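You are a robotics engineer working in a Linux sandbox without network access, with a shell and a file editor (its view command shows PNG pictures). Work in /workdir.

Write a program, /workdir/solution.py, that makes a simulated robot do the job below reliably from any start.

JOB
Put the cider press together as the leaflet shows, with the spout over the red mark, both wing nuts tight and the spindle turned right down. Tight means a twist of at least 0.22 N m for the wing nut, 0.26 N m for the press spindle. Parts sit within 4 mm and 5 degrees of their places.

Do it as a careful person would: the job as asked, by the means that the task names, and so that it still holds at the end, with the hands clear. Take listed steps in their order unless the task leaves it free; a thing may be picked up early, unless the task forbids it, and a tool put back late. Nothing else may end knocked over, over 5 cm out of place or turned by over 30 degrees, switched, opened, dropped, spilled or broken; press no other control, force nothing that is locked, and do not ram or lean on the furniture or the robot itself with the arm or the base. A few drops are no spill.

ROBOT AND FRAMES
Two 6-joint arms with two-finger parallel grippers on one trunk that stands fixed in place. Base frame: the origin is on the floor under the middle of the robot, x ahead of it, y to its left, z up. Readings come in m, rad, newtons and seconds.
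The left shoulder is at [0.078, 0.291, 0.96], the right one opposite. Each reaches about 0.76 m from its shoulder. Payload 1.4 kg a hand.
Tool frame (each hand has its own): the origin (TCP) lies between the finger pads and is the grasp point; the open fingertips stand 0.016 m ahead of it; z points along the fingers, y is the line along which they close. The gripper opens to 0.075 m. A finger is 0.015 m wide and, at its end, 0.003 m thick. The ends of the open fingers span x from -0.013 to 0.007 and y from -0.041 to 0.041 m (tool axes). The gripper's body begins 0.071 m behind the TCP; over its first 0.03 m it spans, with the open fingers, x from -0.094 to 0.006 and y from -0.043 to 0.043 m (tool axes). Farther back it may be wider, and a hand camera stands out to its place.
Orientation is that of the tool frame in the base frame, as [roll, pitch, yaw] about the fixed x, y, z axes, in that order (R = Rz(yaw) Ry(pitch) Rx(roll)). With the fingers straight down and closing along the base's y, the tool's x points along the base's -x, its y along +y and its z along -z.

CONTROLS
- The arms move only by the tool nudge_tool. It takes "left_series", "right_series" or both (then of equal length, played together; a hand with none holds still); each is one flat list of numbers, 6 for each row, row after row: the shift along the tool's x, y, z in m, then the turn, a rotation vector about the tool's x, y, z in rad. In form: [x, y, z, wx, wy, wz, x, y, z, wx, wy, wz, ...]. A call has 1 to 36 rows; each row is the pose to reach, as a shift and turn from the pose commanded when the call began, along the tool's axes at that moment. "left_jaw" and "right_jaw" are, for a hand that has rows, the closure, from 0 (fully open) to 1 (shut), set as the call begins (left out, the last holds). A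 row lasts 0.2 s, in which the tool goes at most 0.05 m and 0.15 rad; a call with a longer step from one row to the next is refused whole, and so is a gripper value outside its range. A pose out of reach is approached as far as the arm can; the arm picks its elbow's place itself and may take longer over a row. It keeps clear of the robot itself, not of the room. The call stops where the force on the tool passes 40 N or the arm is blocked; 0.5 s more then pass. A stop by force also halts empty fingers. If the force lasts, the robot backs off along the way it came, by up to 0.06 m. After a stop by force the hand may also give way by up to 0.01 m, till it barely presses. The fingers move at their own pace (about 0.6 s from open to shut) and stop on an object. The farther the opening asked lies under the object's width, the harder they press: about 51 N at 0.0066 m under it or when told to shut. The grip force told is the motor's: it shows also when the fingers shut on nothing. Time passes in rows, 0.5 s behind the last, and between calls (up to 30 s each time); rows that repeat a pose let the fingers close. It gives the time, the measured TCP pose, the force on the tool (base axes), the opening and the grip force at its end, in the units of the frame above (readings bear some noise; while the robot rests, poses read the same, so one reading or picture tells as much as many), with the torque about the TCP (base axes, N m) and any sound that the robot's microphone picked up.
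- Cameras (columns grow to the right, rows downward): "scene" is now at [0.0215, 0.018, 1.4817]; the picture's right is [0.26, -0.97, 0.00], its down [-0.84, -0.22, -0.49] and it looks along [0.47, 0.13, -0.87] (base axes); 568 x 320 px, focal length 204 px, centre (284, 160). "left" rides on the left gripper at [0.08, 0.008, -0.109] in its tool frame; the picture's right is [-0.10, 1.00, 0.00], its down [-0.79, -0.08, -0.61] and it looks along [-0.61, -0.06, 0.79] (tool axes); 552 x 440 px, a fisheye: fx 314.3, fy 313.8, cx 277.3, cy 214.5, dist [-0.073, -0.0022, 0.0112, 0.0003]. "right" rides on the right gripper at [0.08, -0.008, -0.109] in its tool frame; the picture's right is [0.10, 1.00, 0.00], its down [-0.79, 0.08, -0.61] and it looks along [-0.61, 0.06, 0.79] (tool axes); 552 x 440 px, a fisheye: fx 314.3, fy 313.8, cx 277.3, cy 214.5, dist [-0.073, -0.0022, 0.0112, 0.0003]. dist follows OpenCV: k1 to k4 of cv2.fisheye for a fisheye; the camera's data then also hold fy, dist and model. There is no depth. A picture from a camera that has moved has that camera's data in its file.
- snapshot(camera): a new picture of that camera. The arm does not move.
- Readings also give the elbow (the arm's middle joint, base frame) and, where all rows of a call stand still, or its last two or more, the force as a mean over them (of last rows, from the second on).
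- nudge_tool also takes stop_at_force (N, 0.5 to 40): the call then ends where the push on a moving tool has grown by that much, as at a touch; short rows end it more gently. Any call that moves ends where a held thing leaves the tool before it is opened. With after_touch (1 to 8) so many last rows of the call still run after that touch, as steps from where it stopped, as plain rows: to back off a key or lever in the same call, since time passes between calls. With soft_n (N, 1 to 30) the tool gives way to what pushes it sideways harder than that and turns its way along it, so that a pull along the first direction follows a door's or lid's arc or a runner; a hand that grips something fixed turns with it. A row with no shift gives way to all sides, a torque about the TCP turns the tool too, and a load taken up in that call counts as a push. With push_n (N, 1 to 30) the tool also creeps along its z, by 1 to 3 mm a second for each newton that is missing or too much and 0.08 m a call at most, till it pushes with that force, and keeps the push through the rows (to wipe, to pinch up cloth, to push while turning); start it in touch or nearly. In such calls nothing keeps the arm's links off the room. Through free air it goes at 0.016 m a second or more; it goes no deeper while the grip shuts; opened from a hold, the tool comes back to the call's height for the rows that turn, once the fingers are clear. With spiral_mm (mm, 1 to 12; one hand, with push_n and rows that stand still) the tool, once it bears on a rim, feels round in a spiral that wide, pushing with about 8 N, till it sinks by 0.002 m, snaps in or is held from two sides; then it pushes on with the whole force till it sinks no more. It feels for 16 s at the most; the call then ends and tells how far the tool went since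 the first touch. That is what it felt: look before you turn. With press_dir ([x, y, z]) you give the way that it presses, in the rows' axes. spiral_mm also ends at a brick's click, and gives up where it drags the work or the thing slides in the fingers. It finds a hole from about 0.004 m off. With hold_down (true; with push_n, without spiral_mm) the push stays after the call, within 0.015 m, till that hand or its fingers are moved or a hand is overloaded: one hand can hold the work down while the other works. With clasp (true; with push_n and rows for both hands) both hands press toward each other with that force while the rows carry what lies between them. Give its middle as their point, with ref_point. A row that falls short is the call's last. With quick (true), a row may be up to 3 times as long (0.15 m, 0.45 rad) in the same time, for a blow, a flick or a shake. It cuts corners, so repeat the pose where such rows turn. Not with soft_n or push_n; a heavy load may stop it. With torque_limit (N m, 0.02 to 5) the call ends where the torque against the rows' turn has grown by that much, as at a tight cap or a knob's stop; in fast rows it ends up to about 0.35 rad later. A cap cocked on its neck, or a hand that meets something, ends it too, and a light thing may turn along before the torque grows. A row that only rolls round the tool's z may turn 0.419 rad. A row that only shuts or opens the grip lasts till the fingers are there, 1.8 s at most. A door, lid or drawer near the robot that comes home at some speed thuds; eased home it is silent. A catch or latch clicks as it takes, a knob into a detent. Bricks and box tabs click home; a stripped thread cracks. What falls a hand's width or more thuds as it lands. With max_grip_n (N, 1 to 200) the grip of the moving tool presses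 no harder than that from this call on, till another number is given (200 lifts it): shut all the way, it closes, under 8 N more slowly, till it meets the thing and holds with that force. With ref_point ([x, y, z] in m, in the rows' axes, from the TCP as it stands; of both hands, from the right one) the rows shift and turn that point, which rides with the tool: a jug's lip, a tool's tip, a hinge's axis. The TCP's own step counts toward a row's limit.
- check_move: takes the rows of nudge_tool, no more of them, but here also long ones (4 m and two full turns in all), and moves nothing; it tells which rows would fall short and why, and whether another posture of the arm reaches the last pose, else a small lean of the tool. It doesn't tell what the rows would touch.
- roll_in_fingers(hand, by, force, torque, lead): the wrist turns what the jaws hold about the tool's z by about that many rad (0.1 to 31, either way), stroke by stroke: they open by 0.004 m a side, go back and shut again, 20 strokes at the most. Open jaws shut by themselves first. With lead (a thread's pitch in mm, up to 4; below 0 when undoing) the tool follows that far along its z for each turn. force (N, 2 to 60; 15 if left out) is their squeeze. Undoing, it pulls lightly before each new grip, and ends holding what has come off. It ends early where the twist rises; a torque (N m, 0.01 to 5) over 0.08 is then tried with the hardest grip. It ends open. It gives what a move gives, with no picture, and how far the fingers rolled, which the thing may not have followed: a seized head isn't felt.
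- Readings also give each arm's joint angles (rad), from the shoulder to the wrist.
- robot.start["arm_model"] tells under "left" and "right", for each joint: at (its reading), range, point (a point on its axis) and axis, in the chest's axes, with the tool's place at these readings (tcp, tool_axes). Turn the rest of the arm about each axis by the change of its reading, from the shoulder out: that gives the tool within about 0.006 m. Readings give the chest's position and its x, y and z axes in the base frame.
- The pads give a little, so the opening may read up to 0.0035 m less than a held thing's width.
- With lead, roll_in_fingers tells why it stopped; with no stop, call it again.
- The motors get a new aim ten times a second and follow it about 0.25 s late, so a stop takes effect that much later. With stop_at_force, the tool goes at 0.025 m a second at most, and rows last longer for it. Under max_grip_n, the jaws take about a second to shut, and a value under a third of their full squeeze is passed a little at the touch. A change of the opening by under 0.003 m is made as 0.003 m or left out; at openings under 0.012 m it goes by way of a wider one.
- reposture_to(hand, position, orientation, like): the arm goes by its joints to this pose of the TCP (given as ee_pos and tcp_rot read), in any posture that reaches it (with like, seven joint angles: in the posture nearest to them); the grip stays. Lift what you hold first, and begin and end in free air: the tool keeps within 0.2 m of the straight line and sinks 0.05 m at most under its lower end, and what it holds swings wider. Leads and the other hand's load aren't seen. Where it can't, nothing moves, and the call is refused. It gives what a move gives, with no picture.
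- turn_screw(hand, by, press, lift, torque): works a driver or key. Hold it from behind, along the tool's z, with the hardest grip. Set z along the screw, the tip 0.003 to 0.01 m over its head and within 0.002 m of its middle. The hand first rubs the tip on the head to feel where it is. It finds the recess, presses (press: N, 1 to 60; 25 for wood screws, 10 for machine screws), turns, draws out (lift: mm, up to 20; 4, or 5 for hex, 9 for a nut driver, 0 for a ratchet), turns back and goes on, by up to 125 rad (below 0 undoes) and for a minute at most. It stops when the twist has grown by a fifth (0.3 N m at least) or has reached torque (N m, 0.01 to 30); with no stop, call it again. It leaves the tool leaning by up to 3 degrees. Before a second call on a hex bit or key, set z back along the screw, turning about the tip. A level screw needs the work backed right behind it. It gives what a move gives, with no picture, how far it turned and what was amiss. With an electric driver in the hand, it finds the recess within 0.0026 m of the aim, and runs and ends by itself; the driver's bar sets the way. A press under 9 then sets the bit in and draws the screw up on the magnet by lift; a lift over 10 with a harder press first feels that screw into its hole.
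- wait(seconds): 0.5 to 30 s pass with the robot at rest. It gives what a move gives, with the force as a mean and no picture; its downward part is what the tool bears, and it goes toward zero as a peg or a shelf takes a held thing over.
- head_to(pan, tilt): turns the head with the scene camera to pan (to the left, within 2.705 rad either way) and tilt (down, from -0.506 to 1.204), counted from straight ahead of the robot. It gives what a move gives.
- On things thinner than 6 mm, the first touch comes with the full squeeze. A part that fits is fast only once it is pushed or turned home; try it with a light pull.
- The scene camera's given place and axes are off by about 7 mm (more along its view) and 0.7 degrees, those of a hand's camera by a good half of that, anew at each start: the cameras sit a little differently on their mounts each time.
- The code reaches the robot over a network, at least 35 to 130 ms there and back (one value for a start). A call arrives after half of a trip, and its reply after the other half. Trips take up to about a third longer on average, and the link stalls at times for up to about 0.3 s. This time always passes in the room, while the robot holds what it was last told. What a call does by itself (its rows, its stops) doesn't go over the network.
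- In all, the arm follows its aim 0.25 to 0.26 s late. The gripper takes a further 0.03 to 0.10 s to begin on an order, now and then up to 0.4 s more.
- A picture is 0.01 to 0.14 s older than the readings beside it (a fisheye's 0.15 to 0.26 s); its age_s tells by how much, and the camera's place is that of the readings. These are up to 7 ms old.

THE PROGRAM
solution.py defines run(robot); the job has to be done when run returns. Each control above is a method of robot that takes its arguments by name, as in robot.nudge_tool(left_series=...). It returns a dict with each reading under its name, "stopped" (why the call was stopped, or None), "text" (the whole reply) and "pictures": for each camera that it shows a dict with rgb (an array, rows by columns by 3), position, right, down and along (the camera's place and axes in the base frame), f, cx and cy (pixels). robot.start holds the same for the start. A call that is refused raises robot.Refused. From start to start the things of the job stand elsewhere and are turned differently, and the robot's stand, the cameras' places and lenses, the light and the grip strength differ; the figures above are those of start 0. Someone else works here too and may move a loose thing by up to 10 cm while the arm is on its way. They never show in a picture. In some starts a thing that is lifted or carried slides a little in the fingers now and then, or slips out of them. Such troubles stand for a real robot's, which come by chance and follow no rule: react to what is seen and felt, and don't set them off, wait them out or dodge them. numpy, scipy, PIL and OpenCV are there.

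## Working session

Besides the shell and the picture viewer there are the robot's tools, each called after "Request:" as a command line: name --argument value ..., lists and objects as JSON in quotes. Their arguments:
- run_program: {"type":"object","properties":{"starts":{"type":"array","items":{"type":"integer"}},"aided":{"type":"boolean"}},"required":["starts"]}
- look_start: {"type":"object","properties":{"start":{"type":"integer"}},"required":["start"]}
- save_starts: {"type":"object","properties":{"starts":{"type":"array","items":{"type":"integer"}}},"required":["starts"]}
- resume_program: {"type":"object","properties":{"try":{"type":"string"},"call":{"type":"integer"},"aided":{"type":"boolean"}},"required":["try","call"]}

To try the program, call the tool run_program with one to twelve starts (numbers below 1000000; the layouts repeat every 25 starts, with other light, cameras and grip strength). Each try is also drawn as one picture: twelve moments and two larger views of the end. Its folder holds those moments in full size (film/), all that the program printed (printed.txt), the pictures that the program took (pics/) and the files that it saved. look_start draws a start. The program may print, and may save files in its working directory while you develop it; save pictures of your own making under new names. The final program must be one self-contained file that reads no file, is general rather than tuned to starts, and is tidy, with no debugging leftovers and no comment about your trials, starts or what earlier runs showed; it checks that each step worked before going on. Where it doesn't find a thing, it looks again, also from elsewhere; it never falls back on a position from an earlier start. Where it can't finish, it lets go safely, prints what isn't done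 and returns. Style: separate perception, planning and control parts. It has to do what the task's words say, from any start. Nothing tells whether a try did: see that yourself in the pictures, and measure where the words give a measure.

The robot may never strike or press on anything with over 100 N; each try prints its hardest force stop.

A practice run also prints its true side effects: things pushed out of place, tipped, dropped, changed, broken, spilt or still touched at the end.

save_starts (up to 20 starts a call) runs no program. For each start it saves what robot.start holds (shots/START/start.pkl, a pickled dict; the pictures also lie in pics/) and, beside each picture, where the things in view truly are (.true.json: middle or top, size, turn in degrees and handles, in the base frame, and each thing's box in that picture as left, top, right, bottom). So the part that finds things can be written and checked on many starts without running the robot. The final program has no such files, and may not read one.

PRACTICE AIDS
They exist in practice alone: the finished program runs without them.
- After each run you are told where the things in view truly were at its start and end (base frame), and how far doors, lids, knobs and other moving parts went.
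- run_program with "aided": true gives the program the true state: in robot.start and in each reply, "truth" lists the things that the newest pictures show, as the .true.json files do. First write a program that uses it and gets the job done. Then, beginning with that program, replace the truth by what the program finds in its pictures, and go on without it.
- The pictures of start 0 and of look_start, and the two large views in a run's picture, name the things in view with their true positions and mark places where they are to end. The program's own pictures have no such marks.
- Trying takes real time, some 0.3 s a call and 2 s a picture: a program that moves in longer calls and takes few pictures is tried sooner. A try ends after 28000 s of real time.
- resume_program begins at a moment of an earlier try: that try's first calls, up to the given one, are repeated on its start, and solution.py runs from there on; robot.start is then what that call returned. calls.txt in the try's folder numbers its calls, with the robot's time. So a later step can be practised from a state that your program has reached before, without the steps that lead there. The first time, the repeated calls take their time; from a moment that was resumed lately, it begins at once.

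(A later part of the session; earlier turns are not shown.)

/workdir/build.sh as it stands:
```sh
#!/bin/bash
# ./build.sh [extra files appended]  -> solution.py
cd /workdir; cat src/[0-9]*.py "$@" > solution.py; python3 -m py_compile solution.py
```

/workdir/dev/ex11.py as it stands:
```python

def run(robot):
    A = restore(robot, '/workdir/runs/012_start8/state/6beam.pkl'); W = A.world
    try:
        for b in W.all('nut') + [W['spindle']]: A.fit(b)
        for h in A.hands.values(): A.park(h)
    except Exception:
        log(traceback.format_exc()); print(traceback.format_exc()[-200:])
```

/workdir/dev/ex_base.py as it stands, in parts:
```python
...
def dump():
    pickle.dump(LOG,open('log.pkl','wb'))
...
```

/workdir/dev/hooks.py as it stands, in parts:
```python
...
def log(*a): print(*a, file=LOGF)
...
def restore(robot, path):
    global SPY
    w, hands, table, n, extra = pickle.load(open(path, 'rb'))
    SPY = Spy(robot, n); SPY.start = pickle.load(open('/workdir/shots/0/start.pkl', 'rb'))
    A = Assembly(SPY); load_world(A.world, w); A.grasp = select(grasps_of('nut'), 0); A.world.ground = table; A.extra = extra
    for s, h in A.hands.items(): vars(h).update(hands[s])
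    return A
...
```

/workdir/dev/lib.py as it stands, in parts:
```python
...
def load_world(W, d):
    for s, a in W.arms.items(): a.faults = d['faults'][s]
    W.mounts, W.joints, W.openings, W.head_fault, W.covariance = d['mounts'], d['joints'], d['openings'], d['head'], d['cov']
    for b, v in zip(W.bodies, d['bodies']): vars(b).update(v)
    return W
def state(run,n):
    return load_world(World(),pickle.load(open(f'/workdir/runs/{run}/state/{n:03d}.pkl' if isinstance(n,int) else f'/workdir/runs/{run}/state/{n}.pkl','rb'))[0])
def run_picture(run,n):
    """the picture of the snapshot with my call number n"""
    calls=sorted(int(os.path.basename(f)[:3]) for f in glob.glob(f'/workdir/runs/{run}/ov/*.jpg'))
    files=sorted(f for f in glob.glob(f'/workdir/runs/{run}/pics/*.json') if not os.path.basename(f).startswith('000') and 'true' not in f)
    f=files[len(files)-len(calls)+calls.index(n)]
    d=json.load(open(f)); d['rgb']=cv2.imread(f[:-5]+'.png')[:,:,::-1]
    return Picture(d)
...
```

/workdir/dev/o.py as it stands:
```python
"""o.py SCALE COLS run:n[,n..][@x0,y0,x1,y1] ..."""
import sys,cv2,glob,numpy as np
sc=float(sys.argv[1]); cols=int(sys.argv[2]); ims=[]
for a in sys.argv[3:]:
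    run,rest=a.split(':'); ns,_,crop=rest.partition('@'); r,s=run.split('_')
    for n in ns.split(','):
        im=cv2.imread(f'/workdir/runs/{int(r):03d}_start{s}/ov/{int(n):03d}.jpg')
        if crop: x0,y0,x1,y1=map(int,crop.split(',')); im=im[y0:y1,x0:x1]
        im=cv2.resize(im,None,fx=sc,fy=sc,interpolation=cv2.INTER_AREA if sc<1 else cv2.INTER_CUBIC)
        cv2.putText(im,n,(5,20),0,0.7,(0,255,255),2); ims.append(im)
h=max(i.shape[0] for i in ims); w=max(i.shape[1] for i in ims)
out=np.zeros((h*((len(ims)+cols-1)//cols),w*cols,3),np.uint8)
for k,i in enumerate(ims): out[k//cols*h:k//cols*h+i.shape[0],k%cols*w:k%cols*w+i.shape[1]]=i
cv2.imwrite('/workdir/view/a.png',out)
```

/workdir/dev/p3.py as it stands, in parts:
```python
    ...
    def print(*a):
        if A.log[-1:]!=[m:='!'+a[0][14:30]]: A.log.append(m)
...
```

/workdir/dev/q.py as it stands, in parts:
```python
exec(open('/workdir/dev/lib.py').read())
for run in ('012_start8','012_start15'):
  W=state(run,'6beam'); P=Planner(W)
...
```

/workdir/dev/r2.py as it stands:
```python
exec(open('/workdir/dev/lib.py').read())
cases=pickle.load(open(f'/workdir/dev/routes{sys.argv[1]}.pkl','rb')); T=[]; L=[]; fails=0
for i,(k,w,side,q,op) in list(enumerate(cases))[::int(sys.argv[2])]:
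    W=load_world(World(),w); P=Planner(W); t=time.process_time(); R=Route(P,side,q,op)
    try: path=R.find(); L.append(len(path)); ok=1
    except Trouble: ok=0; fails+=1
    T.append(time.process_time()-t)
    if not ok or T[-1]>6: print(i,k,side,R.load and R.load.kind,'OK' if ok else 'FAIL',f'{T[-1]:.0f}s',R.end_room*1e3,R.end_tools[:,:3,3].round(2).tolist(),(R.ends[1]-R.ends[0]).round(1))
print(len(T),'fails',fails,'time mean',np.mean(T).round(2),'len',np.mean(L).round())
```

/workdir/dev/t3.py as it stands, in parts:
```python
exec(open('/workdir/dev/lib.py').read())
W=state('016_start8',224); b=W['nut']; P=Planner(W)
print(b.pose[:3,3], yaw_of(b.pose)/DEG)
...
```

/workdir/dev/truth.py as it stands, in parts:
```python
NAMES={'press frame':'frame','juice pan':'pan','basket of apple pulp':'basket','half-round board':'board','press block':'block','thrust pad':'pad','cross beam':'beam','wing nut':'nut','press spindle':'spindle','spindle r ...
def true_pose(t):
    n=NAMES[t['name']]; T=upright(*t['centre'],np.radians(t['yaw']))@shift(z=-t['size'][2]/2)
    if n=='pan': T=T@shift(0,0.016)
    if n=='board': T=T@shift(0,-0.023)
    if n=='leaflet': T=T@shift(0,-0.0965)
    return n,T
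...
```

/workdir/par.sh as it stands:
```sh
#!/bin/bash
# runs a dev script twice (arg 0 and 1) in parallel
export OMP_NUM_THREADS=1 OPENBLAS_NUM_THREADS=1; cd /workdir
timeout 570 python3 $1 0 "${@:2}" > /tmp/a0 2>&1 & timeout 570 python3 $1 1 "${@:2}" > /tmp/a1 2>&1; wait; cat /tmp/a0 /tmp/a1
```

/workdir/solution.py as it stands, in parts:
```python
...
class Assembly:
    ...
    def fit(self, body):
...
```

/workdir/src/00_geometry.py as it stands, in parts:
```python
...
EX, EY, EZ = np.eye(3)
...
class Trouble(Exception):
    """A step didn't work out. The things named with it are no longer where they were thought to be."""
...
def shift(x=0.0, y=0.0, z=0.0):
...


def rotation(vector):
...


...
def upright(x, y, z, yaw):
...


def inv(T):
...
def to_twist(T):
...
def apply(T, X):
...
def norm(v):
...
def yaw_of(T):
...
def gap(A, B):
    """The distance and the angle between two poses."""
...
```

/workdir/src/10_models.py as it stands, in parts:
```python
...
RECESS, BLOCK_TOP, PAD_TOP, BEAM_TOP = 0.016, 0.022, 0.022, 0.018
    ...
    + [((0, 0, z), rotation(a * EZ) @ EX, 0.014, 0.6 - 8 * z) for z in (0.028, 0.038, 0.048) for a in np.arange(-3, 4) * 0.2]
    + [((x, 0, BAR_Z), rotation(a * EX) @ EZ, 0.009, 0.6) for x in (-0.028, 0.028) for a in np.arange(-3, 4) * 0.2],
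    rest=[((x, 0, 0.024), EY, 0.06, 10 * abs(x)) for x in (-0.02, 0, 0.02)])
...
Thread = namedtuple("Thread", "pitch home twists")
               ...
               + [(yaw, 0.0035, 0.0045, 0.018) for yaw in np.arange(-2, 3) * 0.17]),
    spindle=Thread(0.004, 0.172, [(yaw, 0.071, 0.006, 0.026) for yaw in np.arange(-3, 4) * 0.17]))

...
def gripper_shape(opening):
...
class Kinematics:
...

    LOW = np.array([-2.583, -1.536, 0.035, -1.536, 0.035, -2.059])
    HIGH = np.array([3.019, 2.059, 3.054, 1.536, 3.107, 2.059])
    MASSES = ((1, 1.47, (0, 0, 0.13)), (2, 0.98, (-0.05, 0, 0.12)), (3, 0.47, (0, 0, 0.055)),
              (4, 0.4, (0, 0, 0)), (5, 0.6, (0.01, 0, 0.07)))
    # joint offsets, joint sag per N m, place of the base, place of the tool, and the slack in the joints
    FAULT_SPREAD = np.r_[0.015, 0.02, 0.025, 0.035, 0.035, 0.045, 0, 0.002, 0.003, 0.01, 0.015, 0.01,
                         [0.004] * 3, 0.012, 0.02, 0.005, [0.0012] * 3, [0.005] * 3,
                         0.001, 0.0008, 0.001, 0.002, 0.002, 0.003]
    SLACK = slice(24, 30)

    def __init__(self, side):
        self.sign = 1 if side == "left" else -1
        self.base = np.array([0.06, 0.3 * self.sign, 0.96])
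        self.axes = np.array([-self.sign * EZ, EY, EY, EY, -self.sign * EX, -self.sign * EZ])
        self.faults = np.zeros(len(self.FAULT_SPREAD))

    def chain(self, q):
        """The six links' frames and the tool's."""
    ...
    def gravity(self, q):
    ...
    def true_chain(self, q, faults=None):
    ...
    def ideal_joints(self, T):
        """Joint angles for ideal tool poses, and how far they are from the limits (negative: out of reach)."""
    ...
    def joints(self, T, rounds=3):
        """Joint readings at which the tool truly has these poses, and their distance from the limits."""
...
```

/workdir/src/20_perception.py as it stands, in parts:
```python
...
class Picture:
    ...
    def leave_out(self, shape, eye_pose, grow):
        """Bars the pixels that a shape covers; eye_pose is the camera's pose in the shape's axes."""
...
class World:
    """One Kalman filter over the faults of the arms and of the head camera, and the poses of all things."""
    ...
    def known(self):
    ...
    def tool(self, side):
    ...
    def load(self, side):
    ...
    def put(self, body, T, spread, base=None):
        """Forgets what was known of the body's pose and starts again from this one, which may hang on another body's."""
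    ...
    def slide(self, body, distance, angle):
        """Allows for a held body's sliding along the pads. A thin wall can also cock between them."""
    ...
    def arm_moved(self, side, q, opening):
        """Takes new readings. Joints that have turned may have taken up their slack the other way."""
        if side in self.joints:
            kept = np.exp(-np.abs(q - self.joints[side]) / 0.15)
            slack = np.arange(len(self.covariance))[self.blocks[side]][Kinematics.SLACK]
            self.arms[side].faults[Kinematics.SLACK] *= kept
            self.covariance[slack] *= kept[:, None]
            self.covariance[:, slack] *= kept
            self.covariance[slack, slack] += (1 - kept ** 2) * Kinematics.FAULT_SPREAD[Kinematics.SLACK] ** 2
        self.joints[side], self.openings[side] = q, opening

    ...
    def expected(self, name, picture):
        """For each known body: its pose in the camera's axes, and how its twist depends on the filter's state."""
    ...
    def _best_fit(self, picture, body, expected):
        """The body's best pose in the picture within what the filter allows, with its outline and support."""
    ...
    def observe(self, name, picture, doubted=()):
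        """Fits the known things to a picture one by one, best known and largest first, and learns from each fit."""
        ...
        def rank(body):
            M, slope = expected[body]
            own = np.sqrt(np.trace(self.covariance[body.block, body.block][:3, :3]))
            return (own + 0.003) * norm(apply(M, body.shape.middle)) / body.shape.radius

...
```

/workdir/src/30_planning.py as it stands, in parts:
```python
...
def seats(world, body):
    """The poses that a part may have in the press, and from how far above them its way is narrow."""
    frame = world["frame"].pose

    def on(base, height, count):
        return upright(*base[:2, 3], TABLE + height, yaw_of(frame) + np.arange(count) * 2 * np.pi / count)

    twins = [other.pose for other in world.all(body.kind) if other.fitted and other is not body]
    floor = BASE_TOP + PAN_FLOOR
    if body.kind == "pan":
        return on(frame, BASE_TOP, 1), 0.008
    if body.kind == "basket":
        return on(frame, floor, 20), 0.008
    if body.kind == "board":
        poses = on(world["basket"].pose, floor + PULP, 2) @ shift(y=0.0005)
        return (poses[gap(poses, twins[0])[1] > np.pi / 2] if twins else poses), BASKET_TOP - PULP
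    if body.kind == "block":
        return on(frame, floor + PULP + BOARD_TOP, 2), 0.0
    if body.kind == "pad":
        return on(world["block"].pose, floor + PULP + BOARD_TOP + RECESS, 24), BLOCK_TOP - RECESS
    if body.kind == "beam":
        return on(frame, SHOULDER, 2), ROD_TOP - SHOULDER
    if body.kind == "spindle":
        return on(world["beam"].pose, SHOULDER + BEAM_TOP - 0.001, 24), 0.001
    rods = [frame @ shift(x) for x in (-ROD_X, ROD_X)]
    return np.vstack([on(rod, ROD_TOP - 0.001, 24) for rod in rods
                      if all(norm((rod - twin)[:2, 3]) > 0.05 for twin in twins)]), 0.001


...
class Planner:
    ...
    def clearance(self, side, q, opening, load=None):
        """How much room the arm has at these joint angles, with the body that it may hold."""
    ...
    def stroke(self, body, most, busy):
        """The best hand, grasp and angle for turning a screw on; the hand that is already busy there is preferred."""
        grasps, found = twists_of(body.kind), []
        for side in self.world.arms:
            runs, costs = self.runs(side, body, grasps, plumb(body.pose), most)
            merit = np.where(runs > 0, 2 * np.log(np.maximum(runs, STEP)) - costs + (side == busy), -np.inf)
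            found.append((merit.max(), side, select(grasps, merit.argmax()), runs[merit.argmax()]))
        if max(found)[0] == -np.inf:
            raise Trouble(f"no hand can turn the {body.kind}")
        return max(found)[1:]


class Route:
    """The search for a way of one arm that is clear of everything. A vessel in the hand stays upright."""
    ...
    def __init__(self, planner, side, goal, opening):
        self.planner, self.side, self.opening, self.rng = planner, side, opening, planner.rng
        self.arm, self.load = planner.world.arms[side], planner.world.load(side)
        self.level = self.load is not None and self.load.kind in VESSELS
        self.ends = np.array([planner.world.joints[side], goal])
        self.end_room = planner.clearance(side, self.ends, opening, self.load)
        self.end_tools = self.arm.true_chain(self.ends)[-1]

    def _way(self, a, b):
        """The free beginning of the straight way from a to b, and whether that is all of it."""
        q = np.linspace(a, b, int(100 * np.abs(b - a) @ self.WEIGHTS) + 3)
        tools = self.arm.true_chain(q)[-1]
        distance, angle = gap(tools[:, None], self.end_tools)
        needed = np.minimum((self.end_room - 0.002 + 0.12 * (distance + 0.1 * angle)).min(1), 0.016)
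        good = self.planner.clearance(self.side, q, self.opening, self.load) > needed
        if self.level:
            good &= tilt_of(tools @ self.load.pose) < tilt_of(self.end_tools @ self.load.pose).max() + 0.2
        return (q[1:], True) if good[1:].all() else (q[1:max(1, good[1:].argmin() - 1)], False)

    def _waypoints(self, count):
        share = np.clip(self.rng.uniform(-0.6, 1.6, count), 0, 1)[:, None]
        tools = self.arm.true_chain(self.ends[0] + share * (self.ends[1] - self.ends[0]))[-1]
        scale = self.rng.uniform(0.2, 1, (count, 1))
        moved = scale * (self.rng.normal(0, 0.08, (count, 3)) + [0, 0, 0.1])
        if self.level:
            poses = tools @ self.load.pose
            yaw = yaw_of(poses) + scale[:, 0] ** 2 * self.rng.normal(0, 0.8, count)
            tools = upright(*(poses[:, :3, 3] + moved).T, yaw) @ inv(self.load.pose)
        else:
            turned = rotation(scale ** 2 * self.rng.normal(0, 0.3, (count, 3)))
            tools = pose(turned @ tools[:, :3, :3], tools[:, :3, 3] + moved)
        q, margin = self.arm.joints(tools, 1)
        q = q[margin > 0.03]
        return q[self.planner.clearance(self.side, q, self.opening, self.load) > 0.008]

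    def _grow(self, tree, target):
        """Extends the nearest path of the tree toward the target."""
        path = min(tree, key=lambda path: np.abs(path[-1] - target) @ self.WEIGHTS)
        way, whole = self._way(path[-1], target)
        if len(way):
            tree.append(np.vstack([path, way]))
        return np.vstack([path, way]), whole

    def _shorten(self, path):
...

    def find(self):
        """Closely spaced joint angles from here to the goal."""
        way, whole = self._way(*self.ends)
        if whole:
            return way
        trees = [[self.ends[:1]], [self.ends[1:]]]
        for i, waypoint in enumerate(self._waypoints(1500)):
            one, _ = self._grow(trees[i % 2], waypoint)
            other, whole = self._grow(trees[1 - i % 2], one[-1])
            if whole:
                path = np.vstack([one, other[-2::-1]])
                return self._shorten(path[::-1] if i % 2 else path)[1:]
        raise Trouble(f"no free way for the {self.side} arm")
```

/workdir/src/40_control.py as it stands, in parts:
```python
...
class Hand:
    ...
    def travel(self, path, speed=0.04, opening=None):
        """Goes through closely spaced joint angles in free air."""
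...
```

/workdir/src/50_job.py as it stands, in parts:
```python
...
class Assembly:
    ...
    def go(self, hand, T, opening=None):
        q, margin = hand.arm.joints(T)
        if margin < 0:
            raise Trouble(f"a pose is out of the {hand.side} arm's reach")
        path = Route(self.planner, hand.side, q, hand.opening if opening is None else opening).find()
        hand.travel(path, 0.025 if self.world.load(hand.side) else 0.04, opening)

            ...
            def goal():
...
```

```bash
cd /workdir && python3 - <<'EOF'
p='src/30_planning.py'; s=open(p).read()
s=s.replace('''        self.end_tools = self.arm.true_chain(self.ends)[-1]
''','''        self.end_tools = self.arm.true_chain(self.ends)[-1]
        self.berth = 0.016          # the room that the way keeps, once it is away from its ends
''')
s=s.replace('''(self.end_room - 0.002 + 0.12 * (distance + 0.1 * angle)).min(1), 0.016)''','''(self.end_room - 0.002 + 7 * self.berth * (distance + 0.1 * angle)).min(1), self.berth)''')
a=s.index("    def _waypoints("); b=s.index("    def _grow(")
s=s[:a]+'''    def _waypoints(self, count):
        share = np.clip(self.rng.uniform(-0.6, 1.6, count), 0, 1)[:, None]
        q = self.ends[0] + share * (self.ends[1] - self.ends[0])
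        scale = self.rng.uniform(0.1, 1, (count, 1))
        if self.level:
            poses = self.arm.true_chain(q)[-1] @ self.load.pose
            moved = poses[:, :3, 3] + scale * (self.rng.normal(0, 0.08, (count, 3)) + [0, 0, 0.1])
            yaw = yaw_of(poses) + scale[:, 0] ** 2 * self.rng.normal(0, 1.2, count)
            q, margin = self.arm.joints(upright(*moved.T, yaw) @ inv(self.load.pose), 1)
        else:
            q = q + scale * (self.rng.normal(0, [0.25, 0.25, 0.25, 0.3, 0.25, 0.3], (count, 6)) - [0, 0.2, 0.1, 0, 0, 0])
            margin = self.arm.ideal_joints(self.arm.chain(q)[-1])[1]
        q = q[margin > 0.03]
        return q[self.planner.clearance(self.side, q, self.opening, self.load) > self.berth / 2]

'''+s[b:]
a=s.index("    def find(self):")
s=s[:a]+'''    def find(self):
        """Closely spaced joint angles from here to the goal. Where no wide way is found, a narrower one will do."""
        trees = [[self.ends[:1]], [self.ends[1:]]]
        for self.berth, count in ((0.016, 120), (0.01, 300), (0.006, 1500)):
            way, whole = self._way(*self.ends)
            if whole:
                return way
            for i, waypoint in enumerate(self._waypoints(count * (1 + 2 * self.level))):
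                one, _ = self._grow(trees[i % 2], waypoint)
                other, whole = self._grow(trees[1 - i % 2], one[-1])
                if whole:
                    path = np.vstack([one, other[-2::-1]])
                    return self._shorten(path[::-1] if i % 2 else path)[1:]
        raise Trouble(f"no free way for the {self.side} arm")
'''
open(p,'w').write(s)
p='src/50_job.py'; s=open(p).read()
s=s.replace('''        path = Route(self.planner, hand.side, q, hand.opening if opening is None else opening).find()
        hand.travel(path, 0.025 if self.world.load(hand.side) else 0.04, opening)''','''        route = Route(self.planner, hand.side, q, hand.opening if opening is None else opening)
        path = route.find()
        hand.travel(path, min(2.5 * route.berth, 0.025 if route.load else 0.04), opening)''')
open(p,'w').write(s)
EOF
sed -i 's/L.append(len(path)); ok=1/L.append((len(path),R.berth*1e3)); ok=1/; s/np.mean(L).round())/np.mean(L,0).round(1))/' dev/r2.py; ./par.sh dev/r2.py 1
```

```text
0 0 left pan OK 10s [30.    17.568] [[0.3, 0.43, 0.8], [0.31, 0.04, 0.82]] [ 1.4 -0.1  0.  -0.1  0.1 -1.6]
21 2 left pan OK 9s [30.    17.568] [[0.56, 0.39, 0.79], [0.42, 0.08, 0.81]] [ 0.7 -0.4  0.7 -0.4 -0.6 -2. ]
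43 4 left pan OK 15s [30.    17.568] [[0.32, 0.49, 0.79], [0.48, 0.24, 0.81]] [ 0.7  0.3 -0.6  0.3  0.3  2.8]
69 6 left pan OK 24s [30.    17.568] [[0.41, 0.45, 0.79], [0.32, 0.22, 0.81]] [ 0.7 -0.4  0.4  0.1 -0.2 -1.3]
95 8 left pan OK 7s [30.    17.568] [[0.37, 0.5, 0.79], [0.3, 0.2, 0.81]] [ 0.8 -0.5  0.6 -0.3 -0.7 -2.7]
118 10 left pan OK 29s [30.    17.568] [[0.34, 0.42, 0.79], [0.53, 0.2, 0.81]] [ 0.7  0.6 -1.1  0.5 -0.3 -2.9]
142 12 left pan OK 12s [30.    17.568] [[0.41, 0.39, 0.79], [0.53, 0.14, 0.81]] [ 0.5  0.4 -0.9  0.6  0.1  1.5]
169 14 left pan OK 7s [30.    17.568] [[0.39, 0.46, 0.79], [0.35, 0.08, 0.81]] [ 1.1 -0.  -0.   0.1  0.4  2. ]
190 16 left pan OK 10s [30.    17.568] [[0.4, 0.53, 0.79], [0.38, 0.21, 0.81]] [ 0.9 -0.2  0.3  0.2  0.3  1.6]
238 fails 0 time mean 1.16 len [143.7  15.8]
0 1 left pan OK 10s [30.    17.568] [[0.39, 0.51, 0.79], [0.33, 0.21, 0.81]] [ 0.8 -0.3  0.4  0.1 -0.4 -1.2]
26 3 left pan OK 11s [ 1.164 17.568] [[0.4, 0.5, 0.79], [0.33, 0.22, 0.81]] [ 0.8 -0.4  0.5 -0.  -0.  -0.4]
50 5 left pan OK 22s [30.     3.922] [[0.33, 0.36, 0.79], [0.46, 0.05, 0.81]] [ 1.2  0.6 -1.1  0.5  1.3  3.5]
68 7 left pan OK 13s [28.699 17.568] [[0.32, 0.38, 0.79], [0.48, 0.2, 0.81]] [ 0.5  0.4 -0.7  0.5  0.1  1.8]
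92 9 left pan OK 10s [17.164 17.568] [[0.46, 0.5, 0.79], [0.46, 0.23, 0.81]] [ 0.6 -0.2  0.3  0.1  0.1  1.6]
115 11 left pan OK 17s [30.    17.568] [[0.37, 0.35, 0.79], [0.41, 0.08, 0.81]] [ 0.7  0.3 -0.6  0.4 -0.2 -0.6]
140 13 left basket OK 7s [30.  15.8] [[0.63, 0.32, 0.86], [0.34, 0.06, 0.88]] [ 0.9 -0.7  1.   0.1  0.8  2.1]
158 15 left pan OK 46s [30.    17.568] [[0.27, 0.49, 0.79], [0.54, 0.19, 0.81]] [ 1.1  0.7 -1.3  0.7 -0.2 -1.9]
203 24 left pan OK 8s [ 4.946 17.568] [[0.28, 0.52, 0.79], [0.27, 0.23, 0.81]] [ 1.1 -0.4  0.4 -0.   0.   0.2]
225 fails 0 time mean 1.29 len [144.   15.7]
```

```bash
cd /workdir && ./build.sh dev/hooks.py dev/ex11.py; cat > dev/l.sh <<'EOF'
#!/bin/bash
# l.sh run_dir [grep -v pattern]: condensed log
grep -v "^#\|see#\|^  File\|^    \|^== saved\|^$${2:+\|$2}" /workdir/runs/$1/log.txt | sed 's/  */ /g; s/\[ /[/g; s/ \]/]/g' | cut -c1-130
EOF
chmod +x dev/l.sh
```

```text
(no output)
```

Request:
resume_program --try "012_start8" --call 193 --aided true

```text
start 8: the program ran to its end; ended at 764 s after 156 calls; force stops 0; side effects: none; picture: runs/018_start8/film.png
truly, at the start (base frame, m): press frame middle [0.374, 0.202, 0.844], turned -99.0 degrees; juice pan middle [0.322, 0.472, 0.752], turned 105.0 degrees; basket of apple pulp middle [0.548, 0.482, 0.785], turned 59.0 degrees; half-round board middle [0.262, -0.13, 0.756], turned -50.0 degrees; half-round board middle [0.559, -0.231, 0.756], turned -105.0 degrees; press block middle [0.391, -0.094, 0.751], turned 112.0 degrees; thrust pad middle [0.479, -0.129, 0.751], turned 23.0 degrees; cross beam middle [0.433, 0.023, 0.749], turned -2.0 degrees; wing nut middle [0.357, -0.27, 0.75], turned -152.0 degrees; wing nut middle [0.488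, -0.2, 0.75], turned -121.0 degrees; press spindle middle [0.608, 0.009, 0.751], turned -113.0 degrees; spindle rest middle [0.558, 0.115, 0.757], turned -90.0 degrees
truly, at the end (base frame, m): press frame middle [0.373, 0.201, 0.844], turned -99.0 degrees; cross beam middle [0.374, 0.201, 0.931], turned -99.0 degrees; wing nut middle [0.549, -0.231, 0.75], turned -117.0 degrees; press spindle middle [0.608, 0.009, 0.751], turned -113.0 degrees; spindle rest middle [0.558, 0.115, 0.757], turned -90.0 degrees; leaflet middle [0.764, -0.028, 0.873], turned -89.0 degrees
Trying again: the nut isn't where it should be.
Trying again: the nut isn't where it should be.
Trying again: the nut isn't where it should be.
Trying again: the nut isn't where it should be.
Trying again: the nut isn't where it should be.
Trying again: the nut isn't where it should be.
Trying again: the nut isn't where it should be.
Trying again: the nut isn't where it should be.
 f(s, *a, **k)
             ~^^^^^^^^^^^^
  File "solution.py", line 1596, in fit
    raise Trouble(f"the {body.kind} didn't get into its place")
<run_path>.Trouble: the nut didn't get into its place
```

```bash
cd /workdir; dev/l.sh 018_start8 "> stroke\|> twist.*False\|see_screw" | head -60
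```

```text
> transfer nut r w40 lean 23 final True 
> line_up [101.1 -0.1 211.4] yaw 75 tilt 0.1 
> let_go nut [101.6 0.2 207.2] yaw 36 tilt 0.2 TRUE [101 1 207] yaw 37 tilt 0 
> see_screw [102.1 -0.4 208.] yaw 36 tilt 0.2 TRUE [101 1 207] yaw 37 tilt 0 
> see_screw [101.9 -0. 207.3] yaw -90 tilt 0.1 TRUE [101 1 207] yaw -90 tilt 0 
> see_screw [101.9 -0.8 206.7] yaw -177 tilt 0.3 TRUE [101 1 206] yaw -176 tilt 0 
> see_screw [101.5 -0.5 206.1] yaw -6 tilt 0.3 TRUE [101 1 206] yaw -4 tilt 0 
> see_screw [101.6 -0.4 205.2] yaw 168 tilt 0.3 TRUE [101 1 205] yaw 170 tilt 0 
> see_screw [101.4 -0.3 204.7] yaw -17 tilt 0.3 TRUE [101 1 205] yaw -17 tilt 0 
> see_screw [101.1 -0.3 204.2] yaw 155 tilt 0.4 TRUE [101 1 204] yaw 155 tilt 0 
> see_screw [101.3 -0.4 203.7] yaw -32 tilt 0.4 TRUE [101 1 203] yaw -32 tilt 0 
> see_screw [101.1 -0.5 203.5] yaw 140 tilt 0.5 TRUE [101 1 203] yaw 140 tilt 0 
> see_screw [101.4 -0.9 203.] yaw -47 tilt 0.5 TRUE [101 1 202] yaw -46 tilt 0 
> see_screw [101.2 -0.7 202.6] yaw 136 tilt 0.5 TRUE [101 1 201] yaw 136 tilt 0 
> see_screw [101.3 -0.9 202.] yaw -50 tilt 0.5 TRUE [101 1 201] yaw -50 tilt 0 
> see_screw [101.4 -0.9 201.4] yaw 132 tilt 0.4 TRUE [101 1 200] yaw 132 tilt 0 
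> twist 37 of 178 limit 0.17 firm True 
> see_screw [100.9 -0.8 201.6] yaw 96 tilt 0.5 TRUE [101 1 200] yaw 97 tilt 0 
> twist 8 of 48 limit 0.4 firm True 
> fit nut done at 720s 
> transfer nut l w40 lean 45 final True 
> transfer nut l w40 lean 45 final True 
> transfer nut l w40 lean 45 final True 
> transfer nut l w40 lean 45 final True 
> transfer nut l w40 lean 45 final True 
> transfer nut l w40 lean 45 final True 
> transfer nut l w40 lean 45 final True 
> transfer nut l w40 lean 45 final True 
!! fit: the nut didn't get into its place
Traceback (most recent call last):
<run_path>.Trouble: the nut didn't get into its place
```

```bash
cd /workdir && cat > dev/ex11.py <<'EOF'

def run(robot):
    A = restore(robot, '/workdir/runs/012_start8/state/6beam.pkl'); W = A.world; stroke = A.stroke; n = [0]
    def limited(*a):
        n[0] += 1
        if n[0] > 9: raise KeyError('enough')
        return stroke(*a)
    A.stroke = limited
    try:
        A.fit(W['spindle'])
    except Exception:
        log(traceback.format_exc())
EOF
./build.sh dev/hooks.py dev/ex11.py
```

```text
(no output)
```

Request:
resume_program --try "012_start8" --call 193 --aided true

```text
start 8: the program ran to its end; ended at 679 s after 130 calls; force stops 0; side effects: none; picture: runs/019_start8/film.png
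truly, at the start (base frame, m): press frame middle [0.374, 0.202, 0.844], turned -99.0 degrees; juice pan middle [0.322, 0.472, 0.752], turned 105.0 degrees; basket of apple pulp middle [0.548, 0.482, 0.785], turned 59.0 degrees; half-round board middle [0.262, -0.13, 0.756], turned -50.0 degrees; half-round board middle [0.559, -0.231, 0.756], turned -105.0 degrees; press block middle [0.391, -0.094, 0.751], turned 112.0 degrees; thrust pad middle [0.479, -0.129, 0.751], turned 23.0 degrees; cross beam middle [0.433, 0.023, 0.749], turned -2.0 degrees; wing nut middle [0.357, -0.27, 0.75], turned -152.0 degrees; wing nut middle [0.488, -0.2, 0.75], turned -121.0 degrees; press spindle middle [0.608, 0.009, 0.751], turned -113.0 degrees; spindle rest middle [0.558, 0.115, 0.757], turned -90.0 degrees
truly, at the end (base frame, m): press frame middle [0.374, 0.202, 0.844], turned -99.0 degrees; juice pan middle [0.358, 0.204, 0.778], turned -99.0 degrees; basket of apple pulp middle [0.375, 0.202, 0.815], turned -27.0 degrees; half-round board middle [0.398, 0.198, 0.858], turned -99.0 degrees; half-round board middle [0.351, 0.205, 0.858], turned 80.0 degrees; press block middle [0.375, 0.202, 0.885], turned -97.0 degrees; thrust pad middle [0.372, 0.202, 0.904], turned 66.0 degrees; cross beam middle [0.374, 0.203, 0.931], turned -99.0 degrees; press spindle middle [0.374, 0.203, 0.963], turned -153.0 degrees; spindle rest middle [0.558, 0.115, 0.757], turned -90.0 degrees
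```

```bash
cd /workdir; dev/l.sh 019_start8 | head -50
```

```text
> transfer spindle r w9 lean 28 final True 
> line_up [-2. 0.7 203.4] yaw -45 tilt 0.4 
> twist 78 of 80 limit 0.17 firm False 
> let_go spindle [-2.6 -4.7 199.4] yaw -123 tilt 0.4 TRUE [-2 -11 200] yaw -124 tilt 0 
> transfer spindle l w26 lean 23 final True 
> line_up [-0.2 -1.1 202.5] yaw -90 tilt 0.3 
> twist 70 of 70 limit 0.17 firm False 
> let_go spindle [-3. -1.2 198.1] yaw -162 tilt 0.2 TRUE [0 -1 195] yaw -161 tilt 0 
> stroke r w26 lean 65 run 100 
> see_screw [-2.1 -1. 197.] yaw -162 tilt 0.2 TRUE [0 -1 195] yaw -161 tilt 0 
> twist 98 of 98 limit 0.17 firm False 
> stroke l w26 lean 25 run 110 
> see_screw [-0.3 -0.4 194.9] yaw 99 tilt 0.2 TRUE [1 -1 194] yaw 101 tilt 0 
> twist 108 of 108 limit 0.17 firm False 
> stroke l w26 lean 40 run 140 
> see_screw [-0.7 -0.4 193.3] yaw -9 tilt 0.1 TRUE [1 -1 192] yaw -8 tilt 0 
> twist 138 of 138 limit 0.17 firm False 
> stroke r w26 lean 65 run 100 
> see_screw [-0.7 -0.5 191.6] yaw -144 tilt 0.2 TRUE [0 -1 191] yaw -146 tilt 0 
> twist 98 of 98 limit 0.17 firm False 
> stroke l w26 lean 25 run 110 
> see_screw [-0.8 -0.6 190.2] yaw 117 tilt 0.1 TRUE [-1 0 189] yaw 117 tilt 0 
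> twist 108 of 108 limit 0.17 firm False 
> stroke r w26 lean 60 run 90 
> see_screw [-0.9 -0.5 188.5] yaw 7 tilt 0.2 TRUE [0 -1 188] yaw 8 tilt 0 
> twist 89 of 88 limit 0.17 firm False 
> stroke l w26 lean 25 run 110 
> see_screw [-0.1 -0.2 187.2] yaw -81 tilt 0.2 TRUE [1 -1 186] yaw -80 tilt 0 
> twist 108 of 108 limit 0.17 firm False 
> stroke l w26 lean 30 run 140 
> see_screw [-0.8 -0.5 185.9] yaw 171 tilt 0.1 TRUE [-1 0 185] yaw 172 tilt 0 
> twist 138 of 138 limit 0.17 firm False 
> stroke r w26 lean 60 run 90 
> see_screw [-0.9 -0.5 183.9] yaw 35 tilt 0.3 TRUE [-1 0 183] yaw 34 tilt 0 
> twist 88 of 88 limit 0.17 firm False 
Traceback (most recent call last):
KeyError: 'enough'
```

```bash
cd /workdir && sed -n '1,/let_go/p' runs/019_start8/log.txt | sed 's/  */ /g' | cut -c1-150 | grep "see#\|jaw\|torque" ; L=$(ls runs/019_start8/ov | head -8 | sed 's/.jpg//' | tr '\n' ',' | sed 's/,$//'); python3 dev/o.py 0.6 4 19_8:$L@250,100,900,650
```

```text
#194 391s l n24 [ 248.3 -184.6 -102.9] [ -27.6 -7.8 -147.2] {'jaw': 0.0} F [ 0 0 -2] M [0.0, -0.05, -0.02] w 74.7 
#195 396s r n22 [254.9 549.1 218.5] [ -28.8 -23. -114.7] {'jaw': 0.67} F [-7 -4 0] M [-0.03, 0.09, 0.0] w 25.2 
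 see#196 fra0.62 lea0.98 pan0.61 bas0.62 res0.67 spi0.45 1.2s
 see#199 fra0.43 lea0.99 res0.42 spi0.33 0.8s
#201 404s r n1 [0. 0. 0.] [0. 0. 0.] {'jaw': 1.0} F [-7 -4 1] M [-0.01, -0.01, -0.03] w 9.2 
 see#203 fra0.13 lea0.96 pan0.56 bas0.09 res0.20 spi*0.46(2.0mm,0.7) 0.5s
 see#205 fra0.71 pan0.83 bas0.54 bea0.78 res0.90 boa0.59 blo0.57 spi*0.45(2.4mm,0.5) 0.9s
 see#209 fra0.60 pan0.75 bas0.52 bea0.78 res0.91 boa0.51 boa0.63 blo0.61 spi*0.53(4.0mm,2.2) pad0.45 1.1s
 see#213 fra0.67 pan0.82 bas0.55 bea0.78 res0.91 boa0.79 boa0.56 blo0.60 spi*0.45(7.4mm,0.7) pad0.45 0.6s
 see#217 fra0.21 pan0.38 bas0.24 bea0.12 res0.21 boa0.09 boa0.23 blo0.43 spi*0.48(0.8mm,0.2) pad0.39 0.5s
#219 433s r n17 [-3.5 16.7 52.4] [ 9.1 -74.2 29.2] {'torque_limit': 0.17} F [-2 -6 -2] M [0.07, 0.05, 0.04] w 9.2 
#220 434s r n1 [0. 0. 0.] [0. 0. 0.] {'jaw': 0.67} F [1 2 2] M [-0.07, 0.02, 0.08] w 25.2 
 see#222 fra0.62(1.4mm,0.2) lea0.88 pan0.64(1.4mm,0.2) bas0.57(1.4mm,0.2) bea0.71(1.5mm,0.3) res0.75 boa0.75(1.5mm,0.2) boa0.57(1.5mm,0.2) blo0.67(1.5
```

View /workdir/view/a.png

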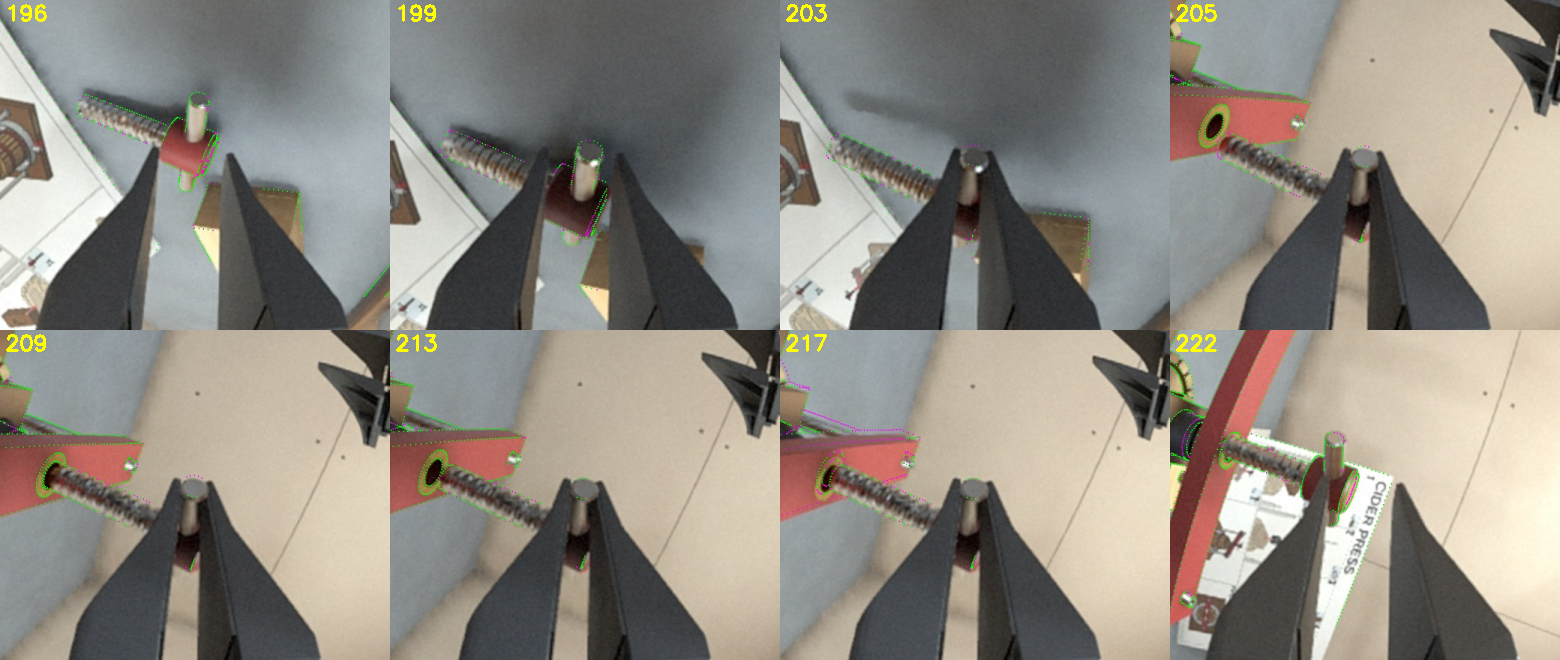

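```bash
cd /workdir && sed -n '/^#197/,/^#218/p' runs/019_start8/log.txt | sed 's/  */ /g' | grep "^#" | cut -c1-110; cat > dev/t4.py <<'EOF'
exec(open('/workdir/dev/lib.py').read())
for n in (196,199,203,205,209,213,217,222):
    W=state('019_start8',n); pic=run_picture('019_start8',n); pic.leave_out(gripper_shape(W.openings['right']),W.mounts['right'],0.0015)
    arm=W.arms['right']; q=W.joints['right']; T0=W.tool('right'); s0=arm.faults[24:].copy()
    sl=np.arange(len(W.covariance))[W.blocks['right']][24:]; W.covariance[sl,sl]+=0.012**2; W['leaflet'].pose=None; W['spindle'].pose=None
    W.observe('right',pic)
    print(n,'q',q.round(2),'grav',arm.gravity(q).round(2)[3:],'slack',((arm.faults[24:]-s0)*1e3).round(),'tool',(to_twist(inv(T0)@W.tool('right'))*1e3).round(1),[round(b.support,2) for b in W.known() if b.support][:5])
EOF
python3 dev/t4.py
```

```text
#197 399s r n4 [ 1.8 1.8 23.7] [-0.1 0.4 -0.6] F [-7 -4 1] M [-0.01, 0.11, -0.04] w 25.2 
#198 401s r n5 [ 0.9 0.5 20.3] [0.1 0.1 0. ] F [-7 -5 3] M [0.05, 0.01, -0.05] w 25.2 
#200 403s r n2 [0.7 0.9 0.2] [-0. 0. 0.] F [0 0 2] M [0.02, 0.08, -0.02] w 25.2 
#201 404s r n1 [0. 0. 0.] [0. 0. 0.] {'jaw': 1.0} F [-7 -4 1] M [-0.01, -0.01, -0.03] w 9.2 
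#202 406s r n6 [-11.7 -8.2 -26. ] [ 0.1 0.2 -0. ] F [ 9 6 -5] M [-0.01, 0.04, -0.01] w 9.2 
#204 412s r n21 [-194. 193. -255.3] [-65. -12.3 57.9] F [1 0 0] M [-0.09, 0.01, -0.05] w 9.2 
#206 415s r n5 [ 4.7 -8.2 4.3] [-1. 0.2 0.6] F [6 4 0] M [-0.12, 0.09, -0.04] w 9.2 
#207 416s r n3 [-0.2 2.5 -1.1] [-0.5 -0. -0.2] F [-1 0 -4] M [-0.12, 0.05, -0.04] w 9.2 
#208 417s r n3 [-0.5 1.9 -0.6] [-0.1 0.1 -0.3] F [ 4 4 -2] M [-0.11, 0.04, -0.02] w 9.2 
#210 420s r n4 [-1.4 1. 1.3] [-1.1 -1.6 0. ] F [ 7 5 -1] M [-0.12, 0.09, 0.04] w 9.2 
#211 421s r n2 [-0.6 -0.5 0.4] [-0. -0.3 0.1] F [ 6 4 -1] M [-0.09, 0.05, 0.01] w 9.2 
#212 422s r n2 [-0.1 -0.6 0.2] [ 0.1 -0.1 -0. ] F [ 5 3 -1] M [-0.09, 0.07, 0.08] w 9.2 
#214 425s r n4 [ 4.1 -0.7 -4.8] [0.5 0.1 0.6] F [ 4 4 -4] M [-0.05, 0.03, 0.01] w 9.2 
#215 426s r n2 [ 0.3 -0. -0.8] [0.1 0.1 0.2] F [ 0 1 -5] M [-0.05, -0.01, 0.0] w 9.2 
#216 427s r n2 [ 0.5 0.3 -0. ] [0.1 0.1 0. ] F [ 0 0 -4] M [-0.01, -0.03, -0.03] w 9.2 
#218 429s r n4 [ 1.7 -6.1 1.6] [0.1 0.3 0.1] F [2 2 0] M [-0.12, 0.08, -0.05] w 9.2 
196 q [ 0.56  0.96  1.16  0.49  1.56 -0.6 ] grav [ 0.66 -0.02  0.02] slack [ 0. -2. -1. -3. -4. -5.] tool [-2.  -0.7 -0.8 -0.1 -7.5 -5.1] [0.67, 0.59, 0.63, 0.84]
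199 q [ 0.57  1.12  1.01  0.48  1.56 -0.61] grav [ 0.65 -0.02  0.02] slack [ 1. -1. -2.  1.  7. -1.] tool [-0.7 -1.  -1.   6.4  2.6 -1.9] [0.62, 0.87]
203 q [ 0.57  1.09  0.98  0.57  1.56 -0.61] grav [ 0.62 -0.03  0.02] slack [-1.  1.  2.  0.  3. -1.] tool [ 1.8 -0.2  0.6  0.7  4.6  0.1] [0.73, 0.69, 0.8, 0.81]
205 q [0.74 0.66 1.24 0.31 0.64 0.88] grav [ 0.93  0.21 -0.05] slack [-2. -4.  4. -4.  3. -6.] tool [-1.2 -0.1 -1.5  0.3 -6.7 -8.9] [0.62, 0.83, 0.53, 0.77, 0.92]
209 q [0.74 0.66 1.31 0.2  0.62 0.92] grav [ 0.95  0.2  -0.06] slack [ 1.  0.  2. -2.  1. -1.] tool [ 0.4 -0.6  0.6  0.8  0.1 -0.6] [0.68, 0.78, 0.51, 0.74, 0.9]
213 q [0.74 0.64 1.36 0.11 0.63 0.97] grav [ 0.99  0.19 -0.06] slack [-1. -0.  1. -2.  1. -0.] tool [-0.4 -0.1 -0.1 -0.3 -1.9 -1.5] [0.69, 0.83, 0.55, 0.75, 0.93]
217 q [0.74 0.62 1.4  0.11 0.63 0.97] grav [ 0.99  0.19 -0.06] slack [ 5.  2. -3.  1.  1.  2.] tool [ 1.4  0.6  2.  -0.1  4.   0.1] [0.68, 0.83, 0.56, 0.73, 0.89]
222 q [ 1.3   0.36  1.72 -0.02  2.39  1.89] grav [ 1.16 -0.12 -0.06] slack [  2.   5. -10.   1.  -2.  -1.] tool [ 2.7  1.8 -0.2 -2.1  4.3  1.2] [0.62, 0.65, 0.58, 0.7, 0.8]
```

```bash
cd /workdir
python3 - <<'EOF'
p='src/10_models.py'; s=open(p).read()
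s=s.replace("spindle=Thread(0.004, 0.172,","spindle=Thread(0.005, 0.172,")
s=s.replace("0.001, 0.0008, 0.001, 0.002, 0.002, 0.003]","0.002, 0.0015, 0.002, 0.003, 0.0035, 0.004]")
s=s.replace("rotation(a * EX) @ EZ, 0.009, 0.6)","rotation(a * EX) @ EZ, 0.009, 2.5)")
open(p,'w').write(s)
p='src/20_perception.py'; s=open(p).read()
s=s.replace("kept = np.exp(-np.abs(q - self.joints[side]) / 0.15)","kept = np.exp(-np.abs(q - self.joints[side]) / 0.02)")
s=s.replace("return (own + 0.003) * norm(apply(M, body.shape.middle)) / body.shape.radius","return (own + 0.003) * norm(apply(M, body.shape.middle)) / body.shape.radius + (body.kind == \"leaflet\")")
open(p,'w').write(s)
p='src/30_planning.py'; s=open(p).read()
s=s.replace("SHOULDER + BEAM_TOP - 0.001, 24), 0.001","SHOULDER + BEAM_TOP - 0.004, 24), 0.004").replace("- costs + (side == busy)","- costs + 2 * (side == busy)")
open(p,'w').write(s)
EOF
cat > dev/t5.py <<'EOF'
exec(open('/workdir/dev/lib.py').read())
rng=np.random.default_rng(1); res={}
for run in ['012_start0','012_start8','012_start15','016_start8','017_start8','018_start8','019_start8','012_start12'][int(sys.argv[1])::2]:
  for f in sorted(glob.glob(f'/workdir/runs/{run}/state/[0-9][0-9][0-9].pkl')):
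    n=int(f[-7:-4]); w,name,_=pickle.load(open(f,'rb')); W=load_world(World(),w); b=W.load(name)
    if not b: continue
    pic=run_picture(run,n); pic.leave_out(gripper_shape(W.openings[name]),W.mounts[name],0.0015)
    W.observe(name,pic); side=b.hand; T=b.pose; out=[]
    for d in (0,0.003):
        a=rng.uniform(0,6.3); W.put(b,shift(d*np.cos(a),0,d*np.sin(a))@T,[0.0002]*3+[0.004]*3); b.hand=side; W.slide(b,0.0005,0.015)
        e=W.expected(name,pic); near=W._best_fit(pic,b,e); W.slide(b,0.004,0.12); wide=W._best_fit(pic,b,e)
        if near[2] is None: break
        M=inv(W.mounts[name])@T; out+=[near[2],wide[2]-near[2],gap(M,near[0])[0]*1e3,gap(M,wide[0])[0]*1e3]
    if len(out)==8: res.setdefault(b.kind,[]).append(out)
pickle.dump(res,open(f'/tmp/t5_{sys.argv[1]}.pkl','wb'))
EOF
./par.sh dev/t5.py; cat > dev/t5b.py <<'EOF'
import pickle,numpy as np
np.set_printoptions(precision=2,suppress=True,linewidth=200)
r={}
for i in (0,1):
    for k,v in pickle.load(open(f'/tmp/t5_{i}.pkl','rb')).items(): r.setdefault(k,[]).extend(v)
for k,v in r.items():
    v=np.array(v); print(k,len(v),'near min/med',np.percentile(v[:,0],[0,50]),'false gain med/max',np.percentile(v[:,1],[50,100]),'false jump',np.percentile(v[:,3],[50,100]),'| slid: gain',np.percentile(v[:,5],[10,50]),'near err',np.percentile(v[:,6],[50,90]),'wide err',np.percentile(v[:,7],[50,90]))
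EOF
python3 dev/t5b.py
```

```text
pan 14 near min/med [0.33 0.54] false gain med/max [-0.   0.2] false jump [0.11 6.11] | slid: gain [0.   0.03] near err [0.6  1.37] wide err [0.22 1.15]
basket 11 near min/med [0.54 0.56] false gain med/max [0.   0.01] false jump [0.15 0.2 ] | slid: gain [0.   0.01] near err [0.4  0.64] wide err [0.19 0.22]
board 27 near min/med [0.65 0.72] false gain med/max [0.   0.02] false jump [0.35 0.89] | slid: gain [0.01 0.04] near err [1.05 1.94] wide err [0.35 0.83]
block 16 near min/med [0.66 0.75] false gain med/max [0.   0.08] false jump [0.11 3.35] | slid: gain [0.01 0.05] near err [1.03 1.69] wide err [0.11 0.57]
pad 13 near min/med [0.4  0.42] false gain med/max [0.02 0.14] false jump [1.99 4.78] | slid: gain [0.01 0.07] near err [2.09 3.28] wide err [1.92 5.08]
beam 9 near min/med [0.73 0.82] false gain med/max [0. 0.] false jump [0.14 1.18] | slid: gain [0.01 0.02] near err [1.2  1.63] wide err [0.18 1.08]
nut 12 near min/med [0.48 0.6 ] false gain med/max [0.   0.12] false jump [0.55 1.87] | slid: gain [0.01 0.02] near err [1.8  2.26] wide err [0.68 1.36]
spindle 9 near min/med [0.38 0.48] false gain med/max [0.03 0.11] false jump [0.72 8.48] | slid: gain [0.02 0.06] near err [1.75 2.61] wide err [3.77 5.56]
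```

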